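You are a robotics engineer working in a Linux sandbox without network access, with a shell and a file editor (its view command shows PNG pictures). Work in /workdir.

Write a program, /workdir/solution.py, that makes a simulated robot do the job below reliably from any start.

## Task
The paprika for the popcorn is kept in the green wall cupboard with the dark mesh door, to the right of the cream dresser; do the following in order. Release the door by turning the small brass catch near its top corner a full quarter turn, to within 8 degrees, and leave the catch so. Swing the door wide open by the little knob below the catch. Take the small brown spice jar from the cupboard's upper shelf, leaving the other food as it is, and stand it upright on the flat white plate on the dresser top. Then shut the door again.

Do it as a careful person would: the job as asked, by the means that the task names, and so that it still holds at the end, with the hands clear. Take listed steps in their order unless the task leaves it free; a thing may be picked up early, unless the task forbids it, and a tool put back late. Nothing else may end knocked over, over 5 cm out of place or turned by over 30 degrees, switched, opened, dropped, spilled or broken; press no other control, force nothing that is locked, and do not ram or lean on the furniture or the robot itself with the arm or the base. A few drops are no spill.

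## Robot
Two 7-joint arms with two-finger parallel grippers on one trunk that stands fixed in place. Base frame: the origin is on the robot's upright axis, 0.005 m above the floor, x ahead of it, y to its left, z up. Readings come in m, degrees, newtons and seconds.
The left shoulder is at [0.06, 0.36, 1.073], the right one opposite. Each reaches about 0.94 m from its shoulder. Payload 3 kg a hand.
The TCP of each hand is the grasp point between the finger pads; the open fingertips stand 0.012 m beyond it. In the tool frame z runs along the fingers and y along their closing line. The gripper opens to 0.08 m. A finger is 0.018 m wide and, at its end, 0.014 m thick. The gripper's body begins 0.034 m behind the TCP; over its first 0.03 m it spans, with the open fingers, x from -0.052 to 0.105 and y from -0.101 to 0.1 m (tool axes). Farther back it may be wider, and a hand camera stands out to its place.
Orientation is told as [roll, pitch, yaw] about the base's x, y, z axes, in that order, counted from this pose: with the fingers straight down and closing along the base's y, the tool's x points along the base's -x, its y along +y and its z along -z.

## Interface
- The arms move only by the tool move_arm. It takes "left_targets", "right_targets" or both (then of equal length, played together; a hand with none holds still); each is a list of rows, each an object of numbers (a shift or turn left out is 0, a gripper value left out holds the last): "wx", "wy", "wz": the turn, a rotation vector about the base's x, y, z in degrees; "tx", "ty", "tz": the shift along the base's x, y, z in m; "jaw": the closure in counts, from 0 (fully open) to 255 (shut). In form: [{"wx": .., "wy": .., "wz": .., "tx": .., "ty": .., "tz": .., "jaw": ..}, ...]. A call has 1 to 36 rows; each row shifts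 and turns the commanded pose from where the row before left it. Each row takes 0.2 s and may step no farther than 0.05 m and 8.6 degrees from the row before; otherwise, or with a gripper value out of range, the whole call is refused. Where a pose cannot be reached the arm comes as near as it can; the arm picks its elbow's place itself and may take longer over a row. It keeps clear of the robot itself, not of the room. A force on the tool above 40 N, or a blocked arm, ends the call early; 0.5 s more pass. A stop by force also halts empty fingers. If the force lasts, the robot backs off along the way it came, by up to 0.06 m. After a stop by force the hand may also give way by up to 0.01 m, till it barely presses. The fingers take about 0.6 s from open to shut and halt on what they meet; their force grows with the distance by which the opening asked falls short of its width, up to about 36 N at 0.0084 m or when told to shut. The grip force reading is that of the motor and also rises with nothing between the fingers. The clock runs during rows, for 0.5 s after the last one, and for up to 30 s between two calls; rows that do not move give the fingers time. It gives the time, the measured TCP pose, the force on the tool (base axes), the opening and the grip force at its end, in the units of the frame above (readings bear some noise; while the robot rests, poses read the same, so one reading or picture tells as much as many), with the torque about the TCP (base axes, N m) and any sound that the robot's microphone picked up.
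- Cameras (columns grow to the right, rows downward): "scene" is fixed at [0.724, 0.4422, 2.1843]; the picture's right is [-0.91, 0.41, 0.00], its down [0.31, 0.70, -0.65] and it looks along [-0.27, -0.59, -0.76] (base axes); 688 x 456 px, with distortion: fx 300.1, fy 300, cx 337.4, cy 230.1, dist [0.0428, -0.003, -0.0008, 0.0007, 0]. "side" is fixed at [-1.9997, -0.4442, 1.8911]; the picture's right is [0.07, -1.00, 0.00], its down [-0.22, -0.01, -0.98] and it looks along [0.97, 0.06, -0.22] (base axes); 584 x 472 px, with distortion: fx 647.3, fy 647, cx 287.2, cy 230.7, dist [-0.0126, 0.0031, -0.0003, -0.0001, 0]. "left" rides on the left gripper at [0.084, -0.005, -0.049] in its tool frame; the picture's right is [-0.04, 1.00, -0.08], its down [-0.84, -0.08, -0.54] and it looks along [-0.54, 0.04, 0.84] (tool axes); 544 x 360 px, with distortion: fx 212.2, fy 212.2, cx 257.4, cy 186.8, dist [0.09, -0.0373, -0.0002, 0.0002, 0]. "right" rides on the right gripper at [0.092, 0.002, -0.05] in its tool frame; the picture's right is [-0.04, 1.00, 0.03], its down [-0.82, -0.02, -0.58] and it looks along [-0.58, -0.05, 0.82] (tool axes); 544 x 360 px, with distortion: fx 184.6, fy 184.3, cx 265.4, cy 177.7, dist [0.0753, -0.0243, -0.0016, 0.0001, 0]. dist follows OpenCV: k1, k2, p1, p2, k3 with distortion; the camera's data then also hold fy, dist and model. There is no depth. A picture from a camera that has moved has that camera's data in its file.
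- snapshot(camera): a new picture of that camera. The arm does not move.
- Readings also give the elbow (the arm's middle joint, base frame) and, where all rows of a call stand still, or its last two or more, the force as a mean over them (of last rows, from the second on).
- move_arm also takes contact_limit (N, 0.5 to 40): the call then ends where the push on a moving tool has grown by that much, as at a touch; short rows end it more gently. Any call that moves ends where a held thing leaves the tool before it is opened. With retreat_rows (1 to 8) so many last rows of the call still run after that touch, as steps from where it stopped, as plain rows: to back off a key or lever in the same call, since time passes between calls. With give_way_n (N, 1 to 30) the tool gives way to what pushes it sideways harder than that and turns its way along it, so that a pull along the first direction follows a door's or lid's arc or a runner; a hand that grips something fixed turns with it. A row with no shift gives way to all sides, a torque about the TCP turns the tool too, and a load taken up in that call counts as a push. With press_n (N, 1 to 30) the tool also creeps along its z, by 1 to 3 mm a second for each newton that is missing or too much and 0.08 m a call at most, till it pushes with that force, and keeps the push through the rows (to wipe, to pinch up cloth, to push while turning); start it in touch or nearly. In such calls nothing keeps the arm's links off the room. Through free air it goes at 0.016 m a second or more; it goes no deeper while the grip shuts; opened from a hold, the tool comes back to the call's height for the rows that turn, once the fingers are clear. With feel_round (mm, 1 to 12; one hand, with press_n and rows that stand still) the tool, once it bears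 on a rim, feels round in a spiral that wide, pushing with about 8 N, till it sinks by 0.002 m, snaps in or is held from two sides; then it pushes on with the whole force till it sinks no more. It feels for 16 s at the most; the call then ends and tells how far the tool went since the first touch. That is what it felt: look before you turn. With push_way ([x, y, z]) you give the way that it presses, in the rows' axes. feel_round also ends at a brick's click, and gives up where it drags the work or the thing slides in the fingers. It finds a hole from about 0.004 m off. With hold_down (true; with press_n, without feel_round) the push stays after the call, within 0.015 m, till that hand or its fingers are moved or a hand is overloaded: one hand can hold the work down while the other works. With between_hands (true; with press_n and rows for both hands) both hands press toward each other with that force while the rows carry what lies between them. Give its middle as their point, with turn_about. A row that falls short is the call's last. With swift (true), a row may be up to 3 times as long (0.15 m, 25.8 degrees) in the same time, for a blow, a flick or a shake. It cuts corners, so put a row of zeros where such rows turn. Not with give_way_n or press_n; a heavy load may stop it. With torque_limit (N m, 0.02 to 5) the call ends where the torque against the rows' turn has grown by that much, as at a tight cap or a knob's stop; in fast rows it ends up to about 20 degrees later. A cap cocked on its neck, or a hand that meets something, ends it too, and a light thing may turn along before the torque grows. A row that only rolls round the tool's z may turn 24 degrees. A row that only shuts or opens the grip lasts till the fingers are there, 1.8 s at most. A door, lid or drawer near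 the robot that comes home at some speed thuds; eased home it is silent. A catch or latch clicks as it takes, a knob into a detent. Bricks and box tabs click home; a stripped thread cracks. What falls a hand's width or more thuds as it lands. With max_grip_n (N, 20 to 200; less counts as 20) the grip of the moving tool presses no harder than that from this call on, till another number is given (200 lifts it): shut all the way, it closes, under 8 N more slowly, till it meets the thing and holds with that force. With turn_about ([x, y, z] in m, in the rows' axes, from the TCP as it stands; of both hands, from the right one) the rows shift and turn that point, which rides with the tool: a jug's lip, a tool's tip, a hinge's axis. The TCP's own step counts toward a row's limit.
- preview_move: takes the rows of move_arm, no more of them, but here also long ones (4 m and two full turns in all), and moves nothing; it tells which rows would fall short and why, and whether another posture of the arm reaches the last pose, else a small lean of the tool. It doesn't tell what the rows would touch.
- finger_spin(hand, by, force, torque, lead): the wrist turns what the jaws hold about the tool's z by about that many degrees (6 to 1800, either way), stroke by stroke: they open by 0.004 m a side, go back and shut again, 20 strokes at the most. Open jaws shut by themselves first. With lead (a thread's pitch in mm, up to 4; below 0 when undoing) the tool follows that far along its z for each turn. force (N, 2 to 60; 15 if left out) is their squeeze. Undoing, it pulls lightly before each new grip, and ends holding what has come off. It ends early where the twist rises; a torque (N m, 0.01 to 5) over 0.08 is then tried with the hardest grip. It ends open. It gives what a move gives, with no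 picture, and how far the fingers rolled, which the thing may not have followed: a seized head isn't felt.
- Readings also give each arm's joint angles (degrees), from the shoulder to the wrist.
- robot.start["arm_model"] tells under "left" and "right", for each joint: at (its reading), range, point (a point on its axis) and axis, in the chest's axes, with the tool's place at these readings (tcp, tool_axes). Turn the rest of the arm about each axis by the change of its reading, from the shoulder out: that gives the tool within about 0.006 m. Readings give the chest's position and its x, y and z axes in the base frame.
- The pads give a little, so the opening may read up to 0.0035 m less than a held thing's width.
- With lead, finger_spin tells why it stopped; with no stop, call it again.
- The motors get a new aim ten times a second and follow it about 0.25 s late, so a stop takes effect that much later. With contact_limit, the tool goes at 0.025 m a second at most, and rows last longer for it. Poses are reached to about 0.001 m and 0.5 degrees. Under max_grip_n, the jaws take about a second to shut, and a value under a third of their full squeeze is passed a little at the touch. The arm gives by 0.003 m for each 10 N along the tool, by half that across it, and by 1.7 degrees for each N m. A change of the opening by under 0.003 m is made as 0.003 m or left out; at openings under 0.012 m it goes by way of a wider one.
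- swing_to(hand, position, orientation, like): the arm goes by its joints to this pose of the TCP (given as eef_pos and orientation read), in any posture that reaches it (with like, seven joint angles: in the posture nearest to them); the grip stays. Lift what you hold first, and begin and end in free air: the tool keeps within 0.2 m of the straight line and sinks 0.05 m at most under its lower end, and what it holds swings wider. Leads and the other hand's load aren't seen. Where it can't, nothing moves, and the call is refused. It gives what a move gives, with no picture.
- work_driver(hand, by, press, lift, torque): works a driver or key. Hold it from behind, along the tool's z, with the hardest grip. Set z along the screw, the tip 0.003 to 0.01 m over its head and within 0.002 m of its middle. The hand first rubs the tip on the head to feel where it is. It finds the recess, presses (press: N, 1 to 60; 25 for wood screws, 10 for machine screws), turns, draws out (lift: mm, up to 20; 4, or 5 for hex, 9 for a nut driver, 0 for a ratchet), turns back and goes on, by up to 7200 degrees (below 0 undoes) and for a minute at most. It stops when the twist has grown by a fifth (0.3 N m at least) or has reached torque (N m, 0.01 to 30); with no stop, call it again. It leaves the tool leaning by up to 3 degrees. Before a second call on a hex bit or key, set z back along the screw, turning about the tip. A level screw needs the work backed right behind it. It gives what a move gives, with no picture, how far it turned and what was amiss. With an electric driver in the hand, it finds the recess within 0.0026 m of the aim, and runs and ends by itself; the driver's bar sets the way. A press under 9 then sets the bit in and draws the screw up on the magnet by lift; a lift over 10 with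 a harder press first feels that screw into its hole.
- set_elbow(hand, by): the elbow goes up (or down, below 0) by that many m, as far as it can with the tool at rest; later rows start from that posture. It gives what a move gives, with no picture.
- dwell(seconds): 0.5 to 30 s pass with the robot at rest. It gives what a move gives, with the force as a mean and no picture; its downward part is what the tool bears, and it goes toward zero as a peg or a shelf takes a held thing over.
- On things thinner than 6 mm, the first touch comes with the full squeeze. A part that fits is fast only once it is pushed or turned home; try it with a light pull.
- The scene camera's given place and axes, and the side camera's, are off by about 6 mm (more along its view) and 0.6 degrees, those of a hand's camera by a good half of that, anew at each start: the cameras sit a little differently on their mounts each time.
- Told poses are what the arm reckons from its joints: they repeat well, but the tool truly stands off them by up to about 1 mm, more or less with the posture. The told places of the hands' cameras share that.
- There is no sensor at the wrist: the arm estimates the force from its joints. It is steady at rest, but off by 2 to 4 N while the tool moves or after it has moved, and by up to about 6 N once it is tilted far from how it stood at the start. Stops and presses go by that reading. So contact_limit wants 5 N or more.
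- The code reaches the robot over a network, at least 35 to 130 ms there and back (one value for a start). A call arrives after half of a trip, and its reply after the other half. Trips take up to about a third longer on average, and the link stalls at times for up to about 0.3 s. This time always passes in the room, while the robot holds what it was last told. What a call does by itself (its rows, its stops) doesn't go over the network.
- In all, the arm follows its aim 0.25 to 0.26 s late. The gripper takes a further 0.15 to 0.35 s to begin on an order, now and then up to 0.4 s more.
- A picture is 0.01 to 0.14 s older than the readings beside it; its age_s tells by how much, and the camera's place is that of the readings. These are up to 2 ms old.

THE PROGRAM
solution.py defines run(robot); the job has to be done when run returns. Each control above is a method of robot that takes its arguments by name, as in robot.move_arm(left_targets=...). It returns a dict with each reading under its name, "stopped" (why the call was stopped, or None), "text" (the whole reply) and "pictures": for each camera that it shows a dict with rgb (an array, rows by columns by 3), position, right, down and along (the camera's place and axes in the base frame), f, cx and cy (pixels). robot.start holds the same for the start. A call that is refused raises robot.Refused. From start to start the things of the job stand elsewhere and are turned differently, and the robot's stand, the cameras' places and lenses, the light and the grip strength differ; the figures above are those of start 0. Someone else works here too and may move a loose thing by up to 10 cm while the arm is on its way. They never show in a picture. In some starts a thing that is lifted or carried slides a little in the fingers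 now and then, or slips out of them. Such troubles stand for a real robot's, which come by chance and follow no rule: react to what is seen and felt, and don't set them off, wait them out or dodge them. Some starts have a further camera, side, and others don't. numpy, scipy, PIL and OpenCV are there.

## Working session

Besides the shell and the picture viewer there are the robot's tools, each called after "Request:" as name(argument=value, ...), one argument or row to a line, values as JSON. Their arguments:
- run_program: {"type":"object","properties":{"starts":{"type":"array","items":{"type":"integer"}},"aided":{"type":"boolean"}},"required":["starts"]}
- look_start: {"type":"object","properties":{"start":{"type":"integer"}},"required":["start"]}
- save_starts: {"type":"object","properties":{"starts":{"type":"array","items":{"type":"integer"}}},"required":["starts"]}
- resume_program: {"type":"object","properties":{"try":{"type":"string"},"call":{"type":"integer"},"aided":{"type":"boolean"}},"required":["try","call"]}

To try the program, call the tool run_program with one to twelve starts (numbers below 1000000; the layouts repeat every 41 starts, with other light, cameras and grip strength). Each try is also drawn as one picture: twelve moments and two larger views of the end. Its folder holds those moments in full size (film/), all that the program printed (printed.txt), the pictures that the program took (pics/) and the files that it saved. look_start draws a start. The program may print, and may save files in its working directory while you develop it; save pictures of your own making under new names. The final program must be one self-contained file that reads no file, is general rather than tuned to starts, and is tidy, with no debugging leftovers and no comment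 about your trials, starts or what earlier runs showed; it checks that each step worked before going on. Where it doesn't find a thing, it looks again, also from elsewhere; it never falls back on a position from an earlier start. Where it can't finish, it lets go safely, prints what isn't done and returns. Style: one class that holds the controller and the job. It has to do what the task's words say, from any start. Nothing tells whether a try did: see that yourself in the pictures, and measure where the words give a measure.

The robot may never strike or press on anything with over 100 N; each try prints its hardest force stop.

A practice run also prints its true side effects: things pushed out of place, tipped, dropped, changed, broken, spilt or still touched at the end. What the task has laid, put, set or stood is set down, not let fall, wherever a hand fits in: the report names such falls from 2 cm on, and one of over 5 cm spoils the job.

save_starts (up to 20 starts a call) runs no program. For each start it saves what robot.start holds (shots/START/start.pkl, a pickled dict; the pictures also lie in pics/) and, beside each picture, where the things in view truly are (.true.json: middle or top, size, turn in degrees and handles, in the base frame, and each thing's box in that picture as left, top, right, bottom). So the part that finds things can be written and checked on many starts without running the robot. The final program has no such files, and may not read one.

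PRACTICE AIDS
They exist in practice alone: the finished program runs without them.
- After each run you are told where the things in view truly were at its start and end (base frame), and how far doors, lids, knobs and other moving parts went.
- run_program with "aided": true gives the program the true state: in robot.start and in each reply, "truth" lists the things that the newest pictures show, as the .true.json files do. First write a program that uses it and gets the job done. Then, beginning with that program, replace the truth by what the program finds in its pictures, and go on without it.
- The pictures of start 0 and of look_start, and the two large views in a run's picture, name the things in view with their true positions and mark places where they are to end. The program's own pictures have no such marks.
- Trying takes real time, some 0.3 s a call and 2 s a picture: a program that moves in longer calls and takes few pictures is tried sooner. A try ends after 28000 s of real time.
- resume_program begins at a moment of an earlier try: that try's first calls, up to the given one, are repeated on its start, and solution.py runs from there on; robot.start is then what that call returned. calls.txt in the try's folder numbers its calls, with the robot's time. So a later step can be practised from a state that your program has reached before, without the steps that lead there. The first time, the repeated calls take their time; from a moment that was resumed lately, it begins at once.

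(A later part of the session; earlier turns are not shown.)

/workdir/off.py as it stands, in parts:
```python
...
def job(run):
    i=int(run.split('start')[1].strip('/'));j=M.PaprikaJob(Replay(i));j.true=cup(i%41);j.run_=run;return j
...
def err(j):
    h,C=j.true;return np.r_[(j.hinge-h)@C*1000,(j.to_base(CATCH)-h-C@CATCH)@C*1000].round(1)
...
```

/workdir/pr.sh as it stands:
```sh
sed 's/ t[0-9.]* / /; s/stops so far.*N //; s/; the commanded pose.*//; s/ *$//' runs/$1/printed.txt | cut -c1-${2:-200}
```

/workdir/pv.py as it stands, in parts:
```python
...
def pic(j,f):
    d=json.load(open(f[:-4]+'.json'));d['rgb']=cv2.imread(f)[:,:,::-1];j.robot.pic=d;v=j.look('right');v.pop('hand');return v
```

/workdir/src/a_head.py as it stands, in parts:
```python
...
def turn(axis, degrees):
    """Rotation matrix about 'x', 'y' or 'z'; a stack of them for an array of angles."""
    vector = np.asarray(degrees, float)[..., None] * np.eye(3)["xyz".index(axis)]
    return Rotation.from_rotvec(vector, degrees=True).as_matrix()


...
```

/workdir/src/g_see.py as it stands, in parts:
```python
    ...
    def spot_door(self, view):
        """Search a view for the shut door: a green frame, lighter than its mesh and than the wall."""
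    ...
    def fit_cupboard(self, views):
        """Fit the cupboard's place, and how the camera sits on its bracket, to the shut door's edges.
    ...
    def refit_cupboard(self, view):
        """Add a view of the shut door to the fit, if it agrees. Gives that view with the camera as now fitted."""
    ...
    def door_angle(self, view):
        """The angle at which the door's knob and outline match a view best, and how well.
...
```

Request:
run_program(
  starts=[46],
  aided=true,
)

```text
start 46: the program ran to its end; ended at 363 s after 155 calls; force stops 0; side effects: none; picture: runs/055_start46/film.png
truly, at the start (base frame, m): meat safe catch middle [0.693, -0.77, 1.491], turned to -0.0 degrees (shut 0.0, open 90.0); meat safe door middle [0.499, -0.804, 1.41], turned to 0.0 degrees (shut 0.0, open 105.0); spice jar middle [0.472, -0.929, 1.46], turned 107.0 degrees; enamel plate middle [0.634, 0.036, 0.861], turned -85.0 degrees; grater crank middle [0.656, 0.488, 0.938], turned to 0.0 degrees (shut 0.0, open 360.0); lard pot middle [0.906, 0.549, 1.428], turned -86.0 degrees; lard pot lid middle [0.906, 0.549, 1.444], turned -86.0 degrees; sunflower oil bottle middle [0.934, 0.426, 1.547], turned -86.0 degrees; sandwich press lid middle [-0.027, -0.822, 0.934], turned to -0.0 degrees (shut 0.0, open 100.0)
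truly, at the end (base frame, m): meat safe catch middle [0.708, -0.769, 1.506], turned to 90.0 degrees (shut 0.0, open 90.0); meat safe door middle [0.499, -0.804, 1.41], turned to -0.0 degrees (shut 0.0, open 105.0); spice jar middle [0.63, 0.04, 0.896], turned -178.0 degrees; enamel plate middle [0.634, 0.036, 0.861], turned -85.0 degrees; dry salami middle [0.613, -0.873, 1.44], turned 157.0 degrees; grater crank middle [0.656, 0.488, 0.938], turned to 0.0 degrees (shut 0.0, open 360.0); lard pot middle [0.906, 0.549, 1.428], turned -86.0 degrees; dry salami middle [0.607, -0.961, 1.44], turned 175.0 degrees; lard pot lid middle [0.906, 0.549, 1.444], turned -86.0 degrees; ham sandwich middle [0.62, -0.912, 1.224]; sunflower oil bottle middle [0.934, 0.426, 1.547], turned -86.0 degrees; napkin ring drawer middle [0.973, -0.489, 1.307], slid to 0.0 (shut 0.0, open 0.122); tea ball drawer middle [0.981, -0.602, 1.307], slid to 0.0 (shut 0.0, open 0.122)
truly, parts that move: meat safe catch turns from 0 (shut) to 90 (open) degrees: -0 at the start, -0 to 90 on the way, 90 at the end; meat safe door turns from 0 (shut) to 105 (open) degrees: 0 at the start, 0 to 105 on the way, -0 at the end; grater crank turns from 0 (shut) to 360 (open) degrees: 0 at the start, 0 to 0 on the way, 0 at the end; sandwich press lid turns from 0 (shut) to 100 (open) degrees: -0 at the start, -0 to -0 on the way, -0 at the end; dial scale pan slides from 0 (shut) to 30 (open) mm: 0 at the start, 0 to 0 on the way, 0 at the end; napkin ring drawer slides from 0 (shut) to 122 (open) mm: 0 at the start, 0 to 0 on the way, 0 at the end; tea ball drawer slides from 0 (shut) to 122 (open) mm: 0 at the start, 0 to 0 on the way, 0 at the end; egg cup drawer slides from 0 (shut) to 122 (open) mm: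 0 at the start, 0 to 0 on the way, 0 at the end
```

```bash
cd /workdir && cat pv.py; ls runs/054_start46/pics | grep png | tr '\n' ' '; python - <<'E'
import cv2,glob,numpy as np
fs=sorted(glob.glob('runs/054_start46/pics/*_right.png'))[4:16]
ims=[]
for f in fs:
    im=cv2.resize(cv2.imread(f),(420,278));cv2.putText(im,f.split('/')[-1],(4,14),0,.5,(0,255,255));ims.append(im)
cv2.imwrite('v/a.png',np.vstack([np.hstack(ims[k:k+3]) for k in range(0,12,3)]))
E
```

```text
from off import *
import json
def pic(j,f):
    d=json.load(open(f[:-4]+'.json'));d['rgb']=cv2.imread(f)[:,:,::-1];j.robot.pic=d;v=j.look('right');v.pop('hand');return v
000_left.png 000_right.png 000_scene.png 000_side.png 004_right.png 009_right.png 016_right.png 023_right.png 038_right.png 051_right.png 062_right.png 070_right.png 080_right.png 092_right.png 103_right.png 115_right.png 125_right.png 136_right.png 144_right.png 152_right.png 159_right.png 161_right.png 166_right.png 168_right.png 173_right.png 178_right.png 181_right.png 189_right.png 191_right.png 
```

View /workdir/v/a.png

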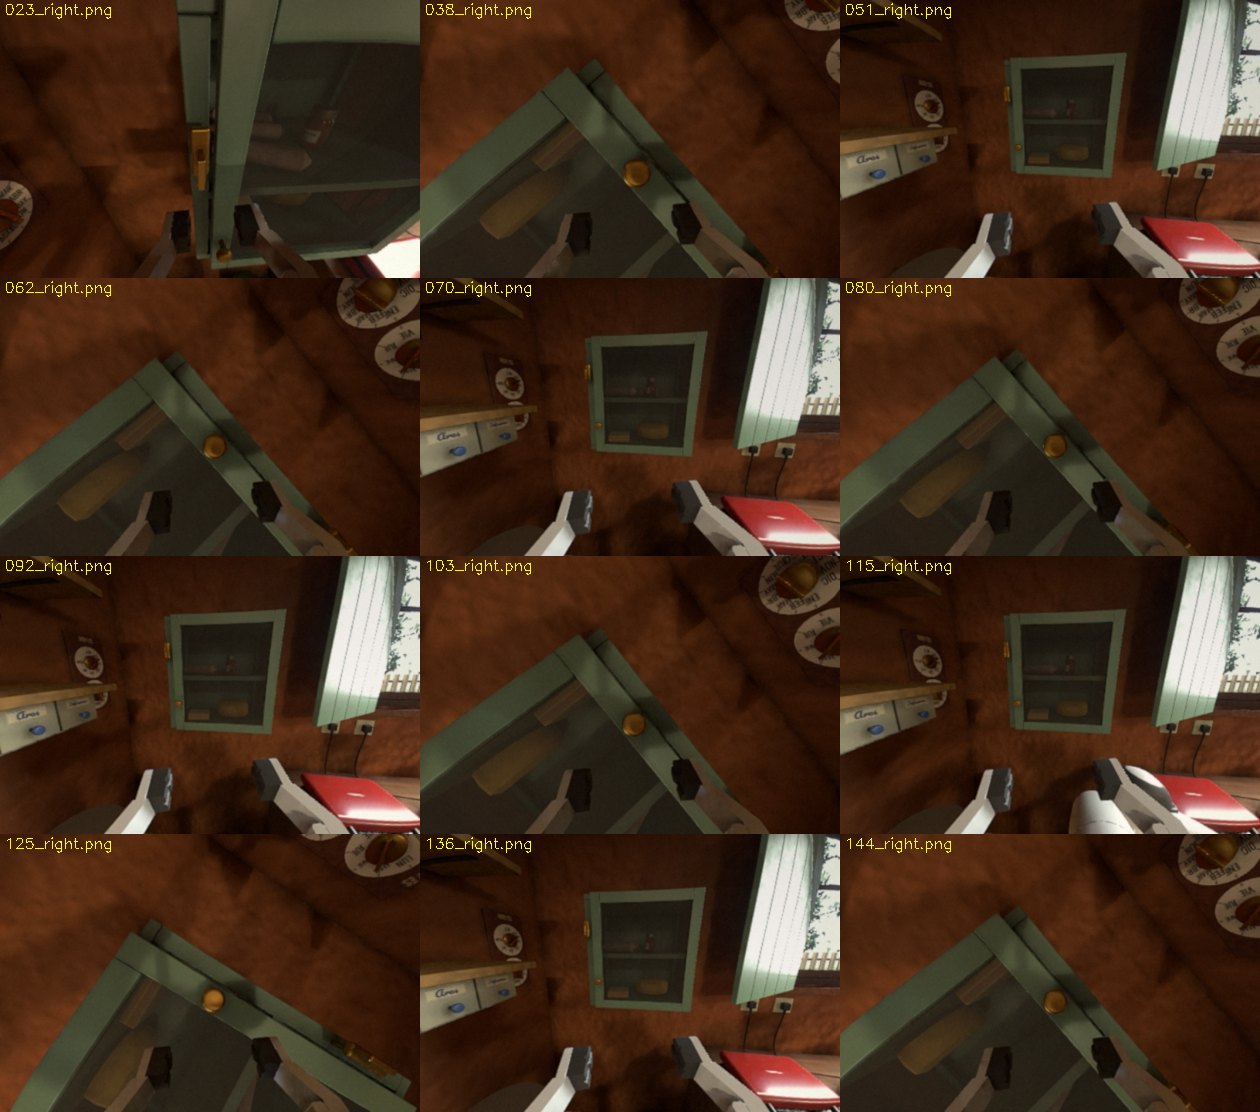

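```bash
cd /workdir && export OMP_NUM_THREADS=1 OPENBLAS_NUM_THREADS=1 && sh pr.sh 055_start46 170 | sed 's/ T\[[^]]*\]//' | sed -n 8,52p; sed -n 1,20p runs/054_start46/calls.txt | tr '\n' ';'; cat > q40.py <<'E'
from pv import *
np.set_printoptions(precision=3,suppress=True,linewidth=200)
j=job('runs/054_start46');fs=sorted(glob.glob('runs/054_start46/pics/*_right.png'))[1:]
vs=[pic(j,f) for f in fs[:2]];p,sc=j.spot_door(vs[0]);j.hinge,j.axes=p[:3],turn('z',p[3]);j.fit_cupboard(vs[:1]);print(j.fit_cupboard(vs),err(j));j.door_views=vs
for f in fs[2:9]:
    v=pic(j,f);a0=j.door_angle(v);n=len(j.door_views)
    if f[-13:-10] not in('051','070'): v=j.refit_cupboard(v)
    print(f[-13:-10],np.round(a0,2),len(j.door_views)-n,err(j),np.round(j.door_angle(v),2))
E
python q40.py
```

```text
  6 move_ [1] p[0.4224,-0.5631,1.4805] q[-36,-49,7,133,-74,28,-104] F[1.7,0.2,0.6] g0.08 [-0.0, 0.0]
fit_cupboard 0.99 [ 0.2998 -0.8064  1.187 ] [ 0.9267 -0.7814 -0.1356 -0.0392  3.6019 -3.0444]
  8 move_ [3] p[0.4224,-0.5631,1.4805] q[-36,-49,7,133,-74,28,-104] F[1.8,0.2,0.6] g0.0304 [-0.0, 0.0]
find_way 1.2
  9 move_ [13] p[0.5966,-0.5317,1.4376] q[-47,-24,32,116,-90,45,-81] F[0,-1.2,1.4] g0.0304 [-0.0, 0.0]
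  10 move_ [13] p[0.7333,-0.4728,1.4522] q[-44,3,46,94,-110,61,-54] F[0,-1.6,0.9] g0.0304 [-0.0, 0.0]
  11 move_ [19] p[0.6867,-0.7052,1.4861] q[-47,22,45,66,-105,81,-8] F[-0.3,1.1,3.2] g0.0304 [-0.0, 0.0]
fit_cupboard 0.97 [ 0.3026 -0.8059  1.1916] [-1.3677 -5.2122 -1.8171 -0.1181  2.7022 -2.9311]
catch_angle [-3.    0.96]
  13 move_ [7,12] p[0.6928,-0.7545,1.4906] q[-45,28,42,57,-107,77,-11] F[-0.9,0.8,0.8] g0.0304 [-0.0, 0.0]
  14 move_ [3] p[0.6928,-0.7543,1.491] q[-45,28,42,57,-106,77,-11] F[-0.7,0.4,1.3] g0.008 [0.0, 0.0]
  15 move_ [27] p[0.7066,-0.7533,1.5048] q[-37,34,37,45,-106,76,-107] F[-5.6,4.3,-1.6] g0.008 [90.0, 0.0]
  16 move_ [3] p[0.7066,-0.7533,1.5049] q[-37,34,37,45,-106,76,-107] F[-1.7,-0.7,0.6] g0.03 [90.0, 0.0]
  17 move_ [3] p[0.7042,-0.7049,1.5043] q[-36,27,36,55,-104,80,-104] F[0.5,-2.3,1.8] g0.03 [90.0, 0.0]
fit_cupboard 0.97 [ 0.3025 -0.8058  1.1919] [-2.0054 -4.989  -2.1137  0.607   3.9301 -2.6289]
catch_angle [89.    0.95]
  19 move_ [3] p[0.7042,-0.704,1.5049] q[-36,27,36,55,-104,80,-104] F[0.6,-0.6,1.8] g0.0552 [90.0, 0.0]
find_way 2.0
  20 move_ [14] p[0.6247,-0.5984,1.6321] q[-47,2,36,64,-61,60,-123] F[1.1,-0.1,1.4] g0.0552 [90.0, 0.0]
  21 move_ [14] p[0.4249,-0.6325,1.7082] q[-57,-21,18,74,-18,55,-122] F[0.4,0.1,0.6] g0.0552 [90.0, 0.0]
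  22 move_ [14] p[0.4942,-0.4775,1.6835] q[-74,-32,42,79,-27,58,-71] F[-1.3,0.6,2.4] g0.0552 [90.0, 0.0]
  23 move_ [14] p[0.6413,-0.5379,1.5155] q[-100,-36,63,92,-9,39,11] F[-0.8,1.3,1.0] g0.0552 [90.0, 0.0]
  24 move_ [13] p[0.6534,-0.7185,1.3314] q[-130,-45,81,104,19,21,72] F[-0.2,-0.4,0.1] g0.0552 [90.0, 0.0]
find_way 0.1
  25 set_e [-0.014698184995693638] p[0.6532,-0.7189,1.3313] q[-131,-49,80,104,26,23,67] F[-1,-1.6,0.2] g0.0552 [90.0, 0.0]
fit_cupboard 0.97 [ 0.3025 -0.8063  1.1913] [-1.9409 -4.7199 -1.8564  0.2916  3.3729 -2.9185]
door_angle [-1.    0.71] 0.0
  27 move_ [6,12] p[0.6719,-0.7612,1.3103] q[-141,-48,88,98,27,20,67] F[-1.3,1.3,0.8] g0.0552 [90.0, 0.0]
  28 move_ [3] p[0.6724,-0.7609,1.3106] q[-141,-48,88,98,27,20,67] F[-1.4,0.8,-0.4] g0.0256 [90.0, 0.0]
  29 move_ [9] p[0.6408,-0.6501,1.3107] q[-108,-33,74,119,28,7,50] F[2.1,-1.4,0.9] g0.0256 [90.0, 17.8]
  30 move_ [9] p[0.5762,-0.5538,1.3105] q[-58,-30,39,137,37,1,26] F[-1.7,-3.7,-0.4] g0.0256 [90.0, 35.7]
  31 move_ [9] p[0.4852,-0.4821,1.3103] q[-25,-47,13,151,48,10,4] F[-1,-2.6,0.3] g0.0256 [90.0, 53.6]
  32 move_ [9] p[0.3775,-0.4416,1.3103] q[-19,-73,0,162,43,34,-4] F[0.2,-5.6,-0.3] g0.0256 [90.0, 71.3]
  33 move_ [8] p[0.2758,-0.4349,1.3101] q[-21,-90,-17,162,33,61,-10] F[2.3,-4.9,0.4] g0.0256 [90.0, 87.0]
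  34 move_ [8] p[0.1752,-0.4563,1.3102] q[-31,-87,-32,151,32,93,-24] F[4.5,-4.4,-0.1] g0.0256 [90.0, 102.8]
  35 move_ [11,10] p[0.1615,-0.4617,1.31] q[-29,-86,-35,149,30,96,-25] F[7.7,-2.2,-0.9] g0.0256 [90.0, 105.0] stopped in row 11 (right hand): the force 
  36 move_ [3] p[0.1615,-0.4617,1.31] q[-29,-86,-35,149,30,96,-25] F[3,-0.5,-1.4] g0.0544 [90.0, 105.0]
  37 move_ [3] p[0.1326,-0.4938,1.3369] q[-26,-83,-38,140,28,100,-24] F[1.3,-0.3,-0.4] g0.0544 [90.0, 105.0]
door_angle [104.9    0.83] 105.0
  39 move_ [3] p[0.1327,-0.4937,1.3367] q[-26,-83,-38,140,28,100,-24] F[1.5,-0.4,-0.6] g0.0796 [90.0, 105.0]
find_way 4.4
  40 move_ [16] p[0.0289,-0.6068,1.6213] q[-36,-67,-20,104,-4,67,-50] F[-0.5,1,-1.4] g0.0796 [90.0, 105.0]
  41 move_ [16] p[-0.2787,-0.6848,1.6492] q[-53,-44,-39,79,-34,64,-62] F[0.1,0,1.7] g0.0796 [90.0, 105.0]
  42 move_ [15] p[-0.4021,-0.4752,1.2191] q[-53,-57,-74,84,-26,125,-105] F[0.7,0,-1.5] g0.0796 [90.0, 105.0]
  43 set_e [0.0703171388486944] p[-0.4028,-0.4749,1.2185] q[-58,-35,-89,86,-11,119,-122] F[2,-0.5,-1.8] g0.0796 [90.0, 105.0]
1 1.8 s move_arm;2 7.0 s move_arm;3 7.1 s snapshot;4 11.4 s move_arm;5 13.8 s move_arm;6 14.6 s move_arm;7 14.8 s snapshot;8 17.0 s move_arm;9 21.6 s move_arm;10 24.9 s move_arm;11 28.5 s move_arm;12 28.6 s snapshot;13 31.6 s move_arm;14 33.4 s move_arm;15 39.4 s move_arm;16 42.3 s move_arm;17 43.5 s move_arm;18 43.5 s snapshot;19 45.6 s move_arm;20 54.7 s move_arm;0.9858156028368794 [-3.5  2.  -4.3 -3.4 -0.8 -4.3]
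016 [0.2  0.54] 1 [-5.9  1.  -5.6 -5.8 -1.4 -5.6] [0.8  0.36]
023 [0.2  0.79] 1 [-5.7 -0.  -5.6 -5.6 -1.9 -5.6] [0.2  0.79]
038 [3.2  0.18] 1 [ -2.7   1.4 -10.3  -2.6  -0.3 -10.3] [5.9  0.15]
051 [2.9  0.91] 0 [ -2.7   1.4 -10.3  -2.6  -0.3 -10.3] [2.9  0.91]
062 [11.    0.23] 1 [-3.1  1.4 -9.7 -3.  -0.7 -9.7] [9.2  0.17]
070 [2.9  0.91] 0 [-3.1  1.4 -9.7 -3.  -0.7 -9.7] [2.9  0.91]
080 [6.2  0.12] 1 [-2.9  1.5 -9.7 -2.8 -0.8 -9.7] [6.2  0.16]
```

```bash
cd /workdir && cat > solution.py <<'E'
def run(robot):
    b=robot.start;print({k:v for k,v in b.items() if k.startswith(('right_','stop'))},[l for l in b['text'].split('\n') if not l.startswith(('left_','right_','chest','time'))])
E
python - <<'E'
import cv2,glob,numpy as np
fs=sorted(glob.glob('runs/054_start46/pics/*_right.png'))[1:5]
ims=[cv2.resize((255*(cv2.imread(f)/255)**.7).astype(np.uint8),None,fx=1.25,fy=1.25) for f in fs]
cv2.imwrite('v/a.png',np.vstack([np.hstack(ims[k:k+2]) for k in range(0,4,2)]))
E
```

```text
(no output)
```

Request:
resume_program(
  try="054_start46",
  call=17,
)

```text
start 46: the program ran to its end; ended at 44 s after 0 calls; force stops 0; side effects: none; picture: runs/056_start46/film.png
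truly, at the start (base frame, m): meat safe catch middle [0.693, -0.77, 1.491], turned to -0.0 degrees (shut 0.0, open 90.0); meat safe door middle [0.499, -0.804, 1.41], turned to 0.0 degrees (shut 0.0, open 105.0); spice jar middle [0.472, -0.929, 1.46], turned 107.0 degrees; enamel plate middle [0.634, 0.036, 0.861], turned -85.0 degrees; grater crank middle [0.656, 0.488, 0.938], turned to 0.0 degrees (shut 0.0, open 360.0); lard pot middle [0.906, 0.549, 1.428], turned -86.0 degrees; lard pot lid middle [0.906, 0.549, 1.444], turned -86.0 degrees; sunflower oil bottle middle [0.934, 0.426, 1.547], turned -86.0 degrees; sandwich press lid middle [-0.027, -0.822, 0.934], turned to -0.0 degrees (shut 0.0, open 100.0)
truly, at the end (base frame, m): meat safe catch middle [0.708, -0.769, 1.506], turned to 89.6 degrees (shut 0.0, open 90.0); meat safe door middle [0.499, -0.804, 1.41], turned to 0.0 degrees (shut 0.0, open 105.0); spice jar middle [0.472, -0.929, 1.46], turned 107.0 degrees; enamel plate middle [0.634, 0.036, 0.861], turned -85.0 degrees; dry salami middle [0.613, -0.873, 1.44], turned 157.0 degrees; dry salami middle [0.607, -0.961, 1.44], turned 175.0 degrees; ham sandwich middle [0.62, -0.912, 1.224]; dry salami middle [0.602, -1.042, 1.44], turned 169.0 degrees; grater crank middle [0.656, 0.488, 0.938], turned to 0.0 degrees (shut 0.0, open 360.0); napkin ring drawer middle [0.973, -0.489, 1.307], slid to 0.0 (shut 0.0, open 0.122); lard pot middle [0.906, 0.549, 1.428], turned -86.0 degrees; lard pot lid middle [0.906, 0.549, 1.444], turned -86.0 degrees; calendar weekday dial middle [1.095, -0.836, 1.466], turned to 229.8 degrees (shut 0.0, open 270.0); sunflower oil bottle middle [0.934, 0.426, 1.547], turned -86.0 degrees
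truly, parts that move: meat safe catch turns from 0 (shut) to 90 (open) degrees: -0 at the start, -0 to 89.6 on the way, 89.6 at the end; meat safe door turns from 0 (shut) to 105 (open) degrees: 0 at the start, 0 to 0 on the way, 0 at the end; grater crank turns from 0 (shut) to 360 (open) degrees: 0 at the start, 0 to 0 on the way, 0 at the end; sandwich press lid turns from 0 (shut) to 100 (open) degrees: -0 at the start, -0 to -0 on the way, -0 at the end; napkin ring drawer slides from 0 (shut) to 122 (open) mm: 0 at the start, 0 to 0 on the way, 0 at the end; egg cup drawer slides from 0 (shut) to 122 (open) mm: 0 at the start, 0 to 0 on the way, 0 at the end; cake candle drawer slides from 0 (shut) to 122 (open) mm: 0 at the start, 0 to 0 on the way, 0 at the end; toothpick drawer slides from 0 (shut) to 122 (open) mm: 0 at the start, 0 to 0 on the way, 0 at the end
{'stopped': None, 'right_eef_pos': [0.6983, -0.7063, 1.5001], 'right_orientation': [89.3, 88.2, -177.3], 'right_wrist_force': [-0.4, 0.0, 1.3], 'right_wrist_torque': [-0.07, 0.09, 0.26], 'right_finger_gap': 0.03, 'right_gripper_force': 0.0, 'right_joint angles': [-40.7, 26.2, 41.8, 57.9, -105.7, 81.3, -103.3], 'right_elbow': [0.243, -0.445, 1.329]} ["right joints allow a turn about the tool's z of: [220.0, -100.0]"]
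```

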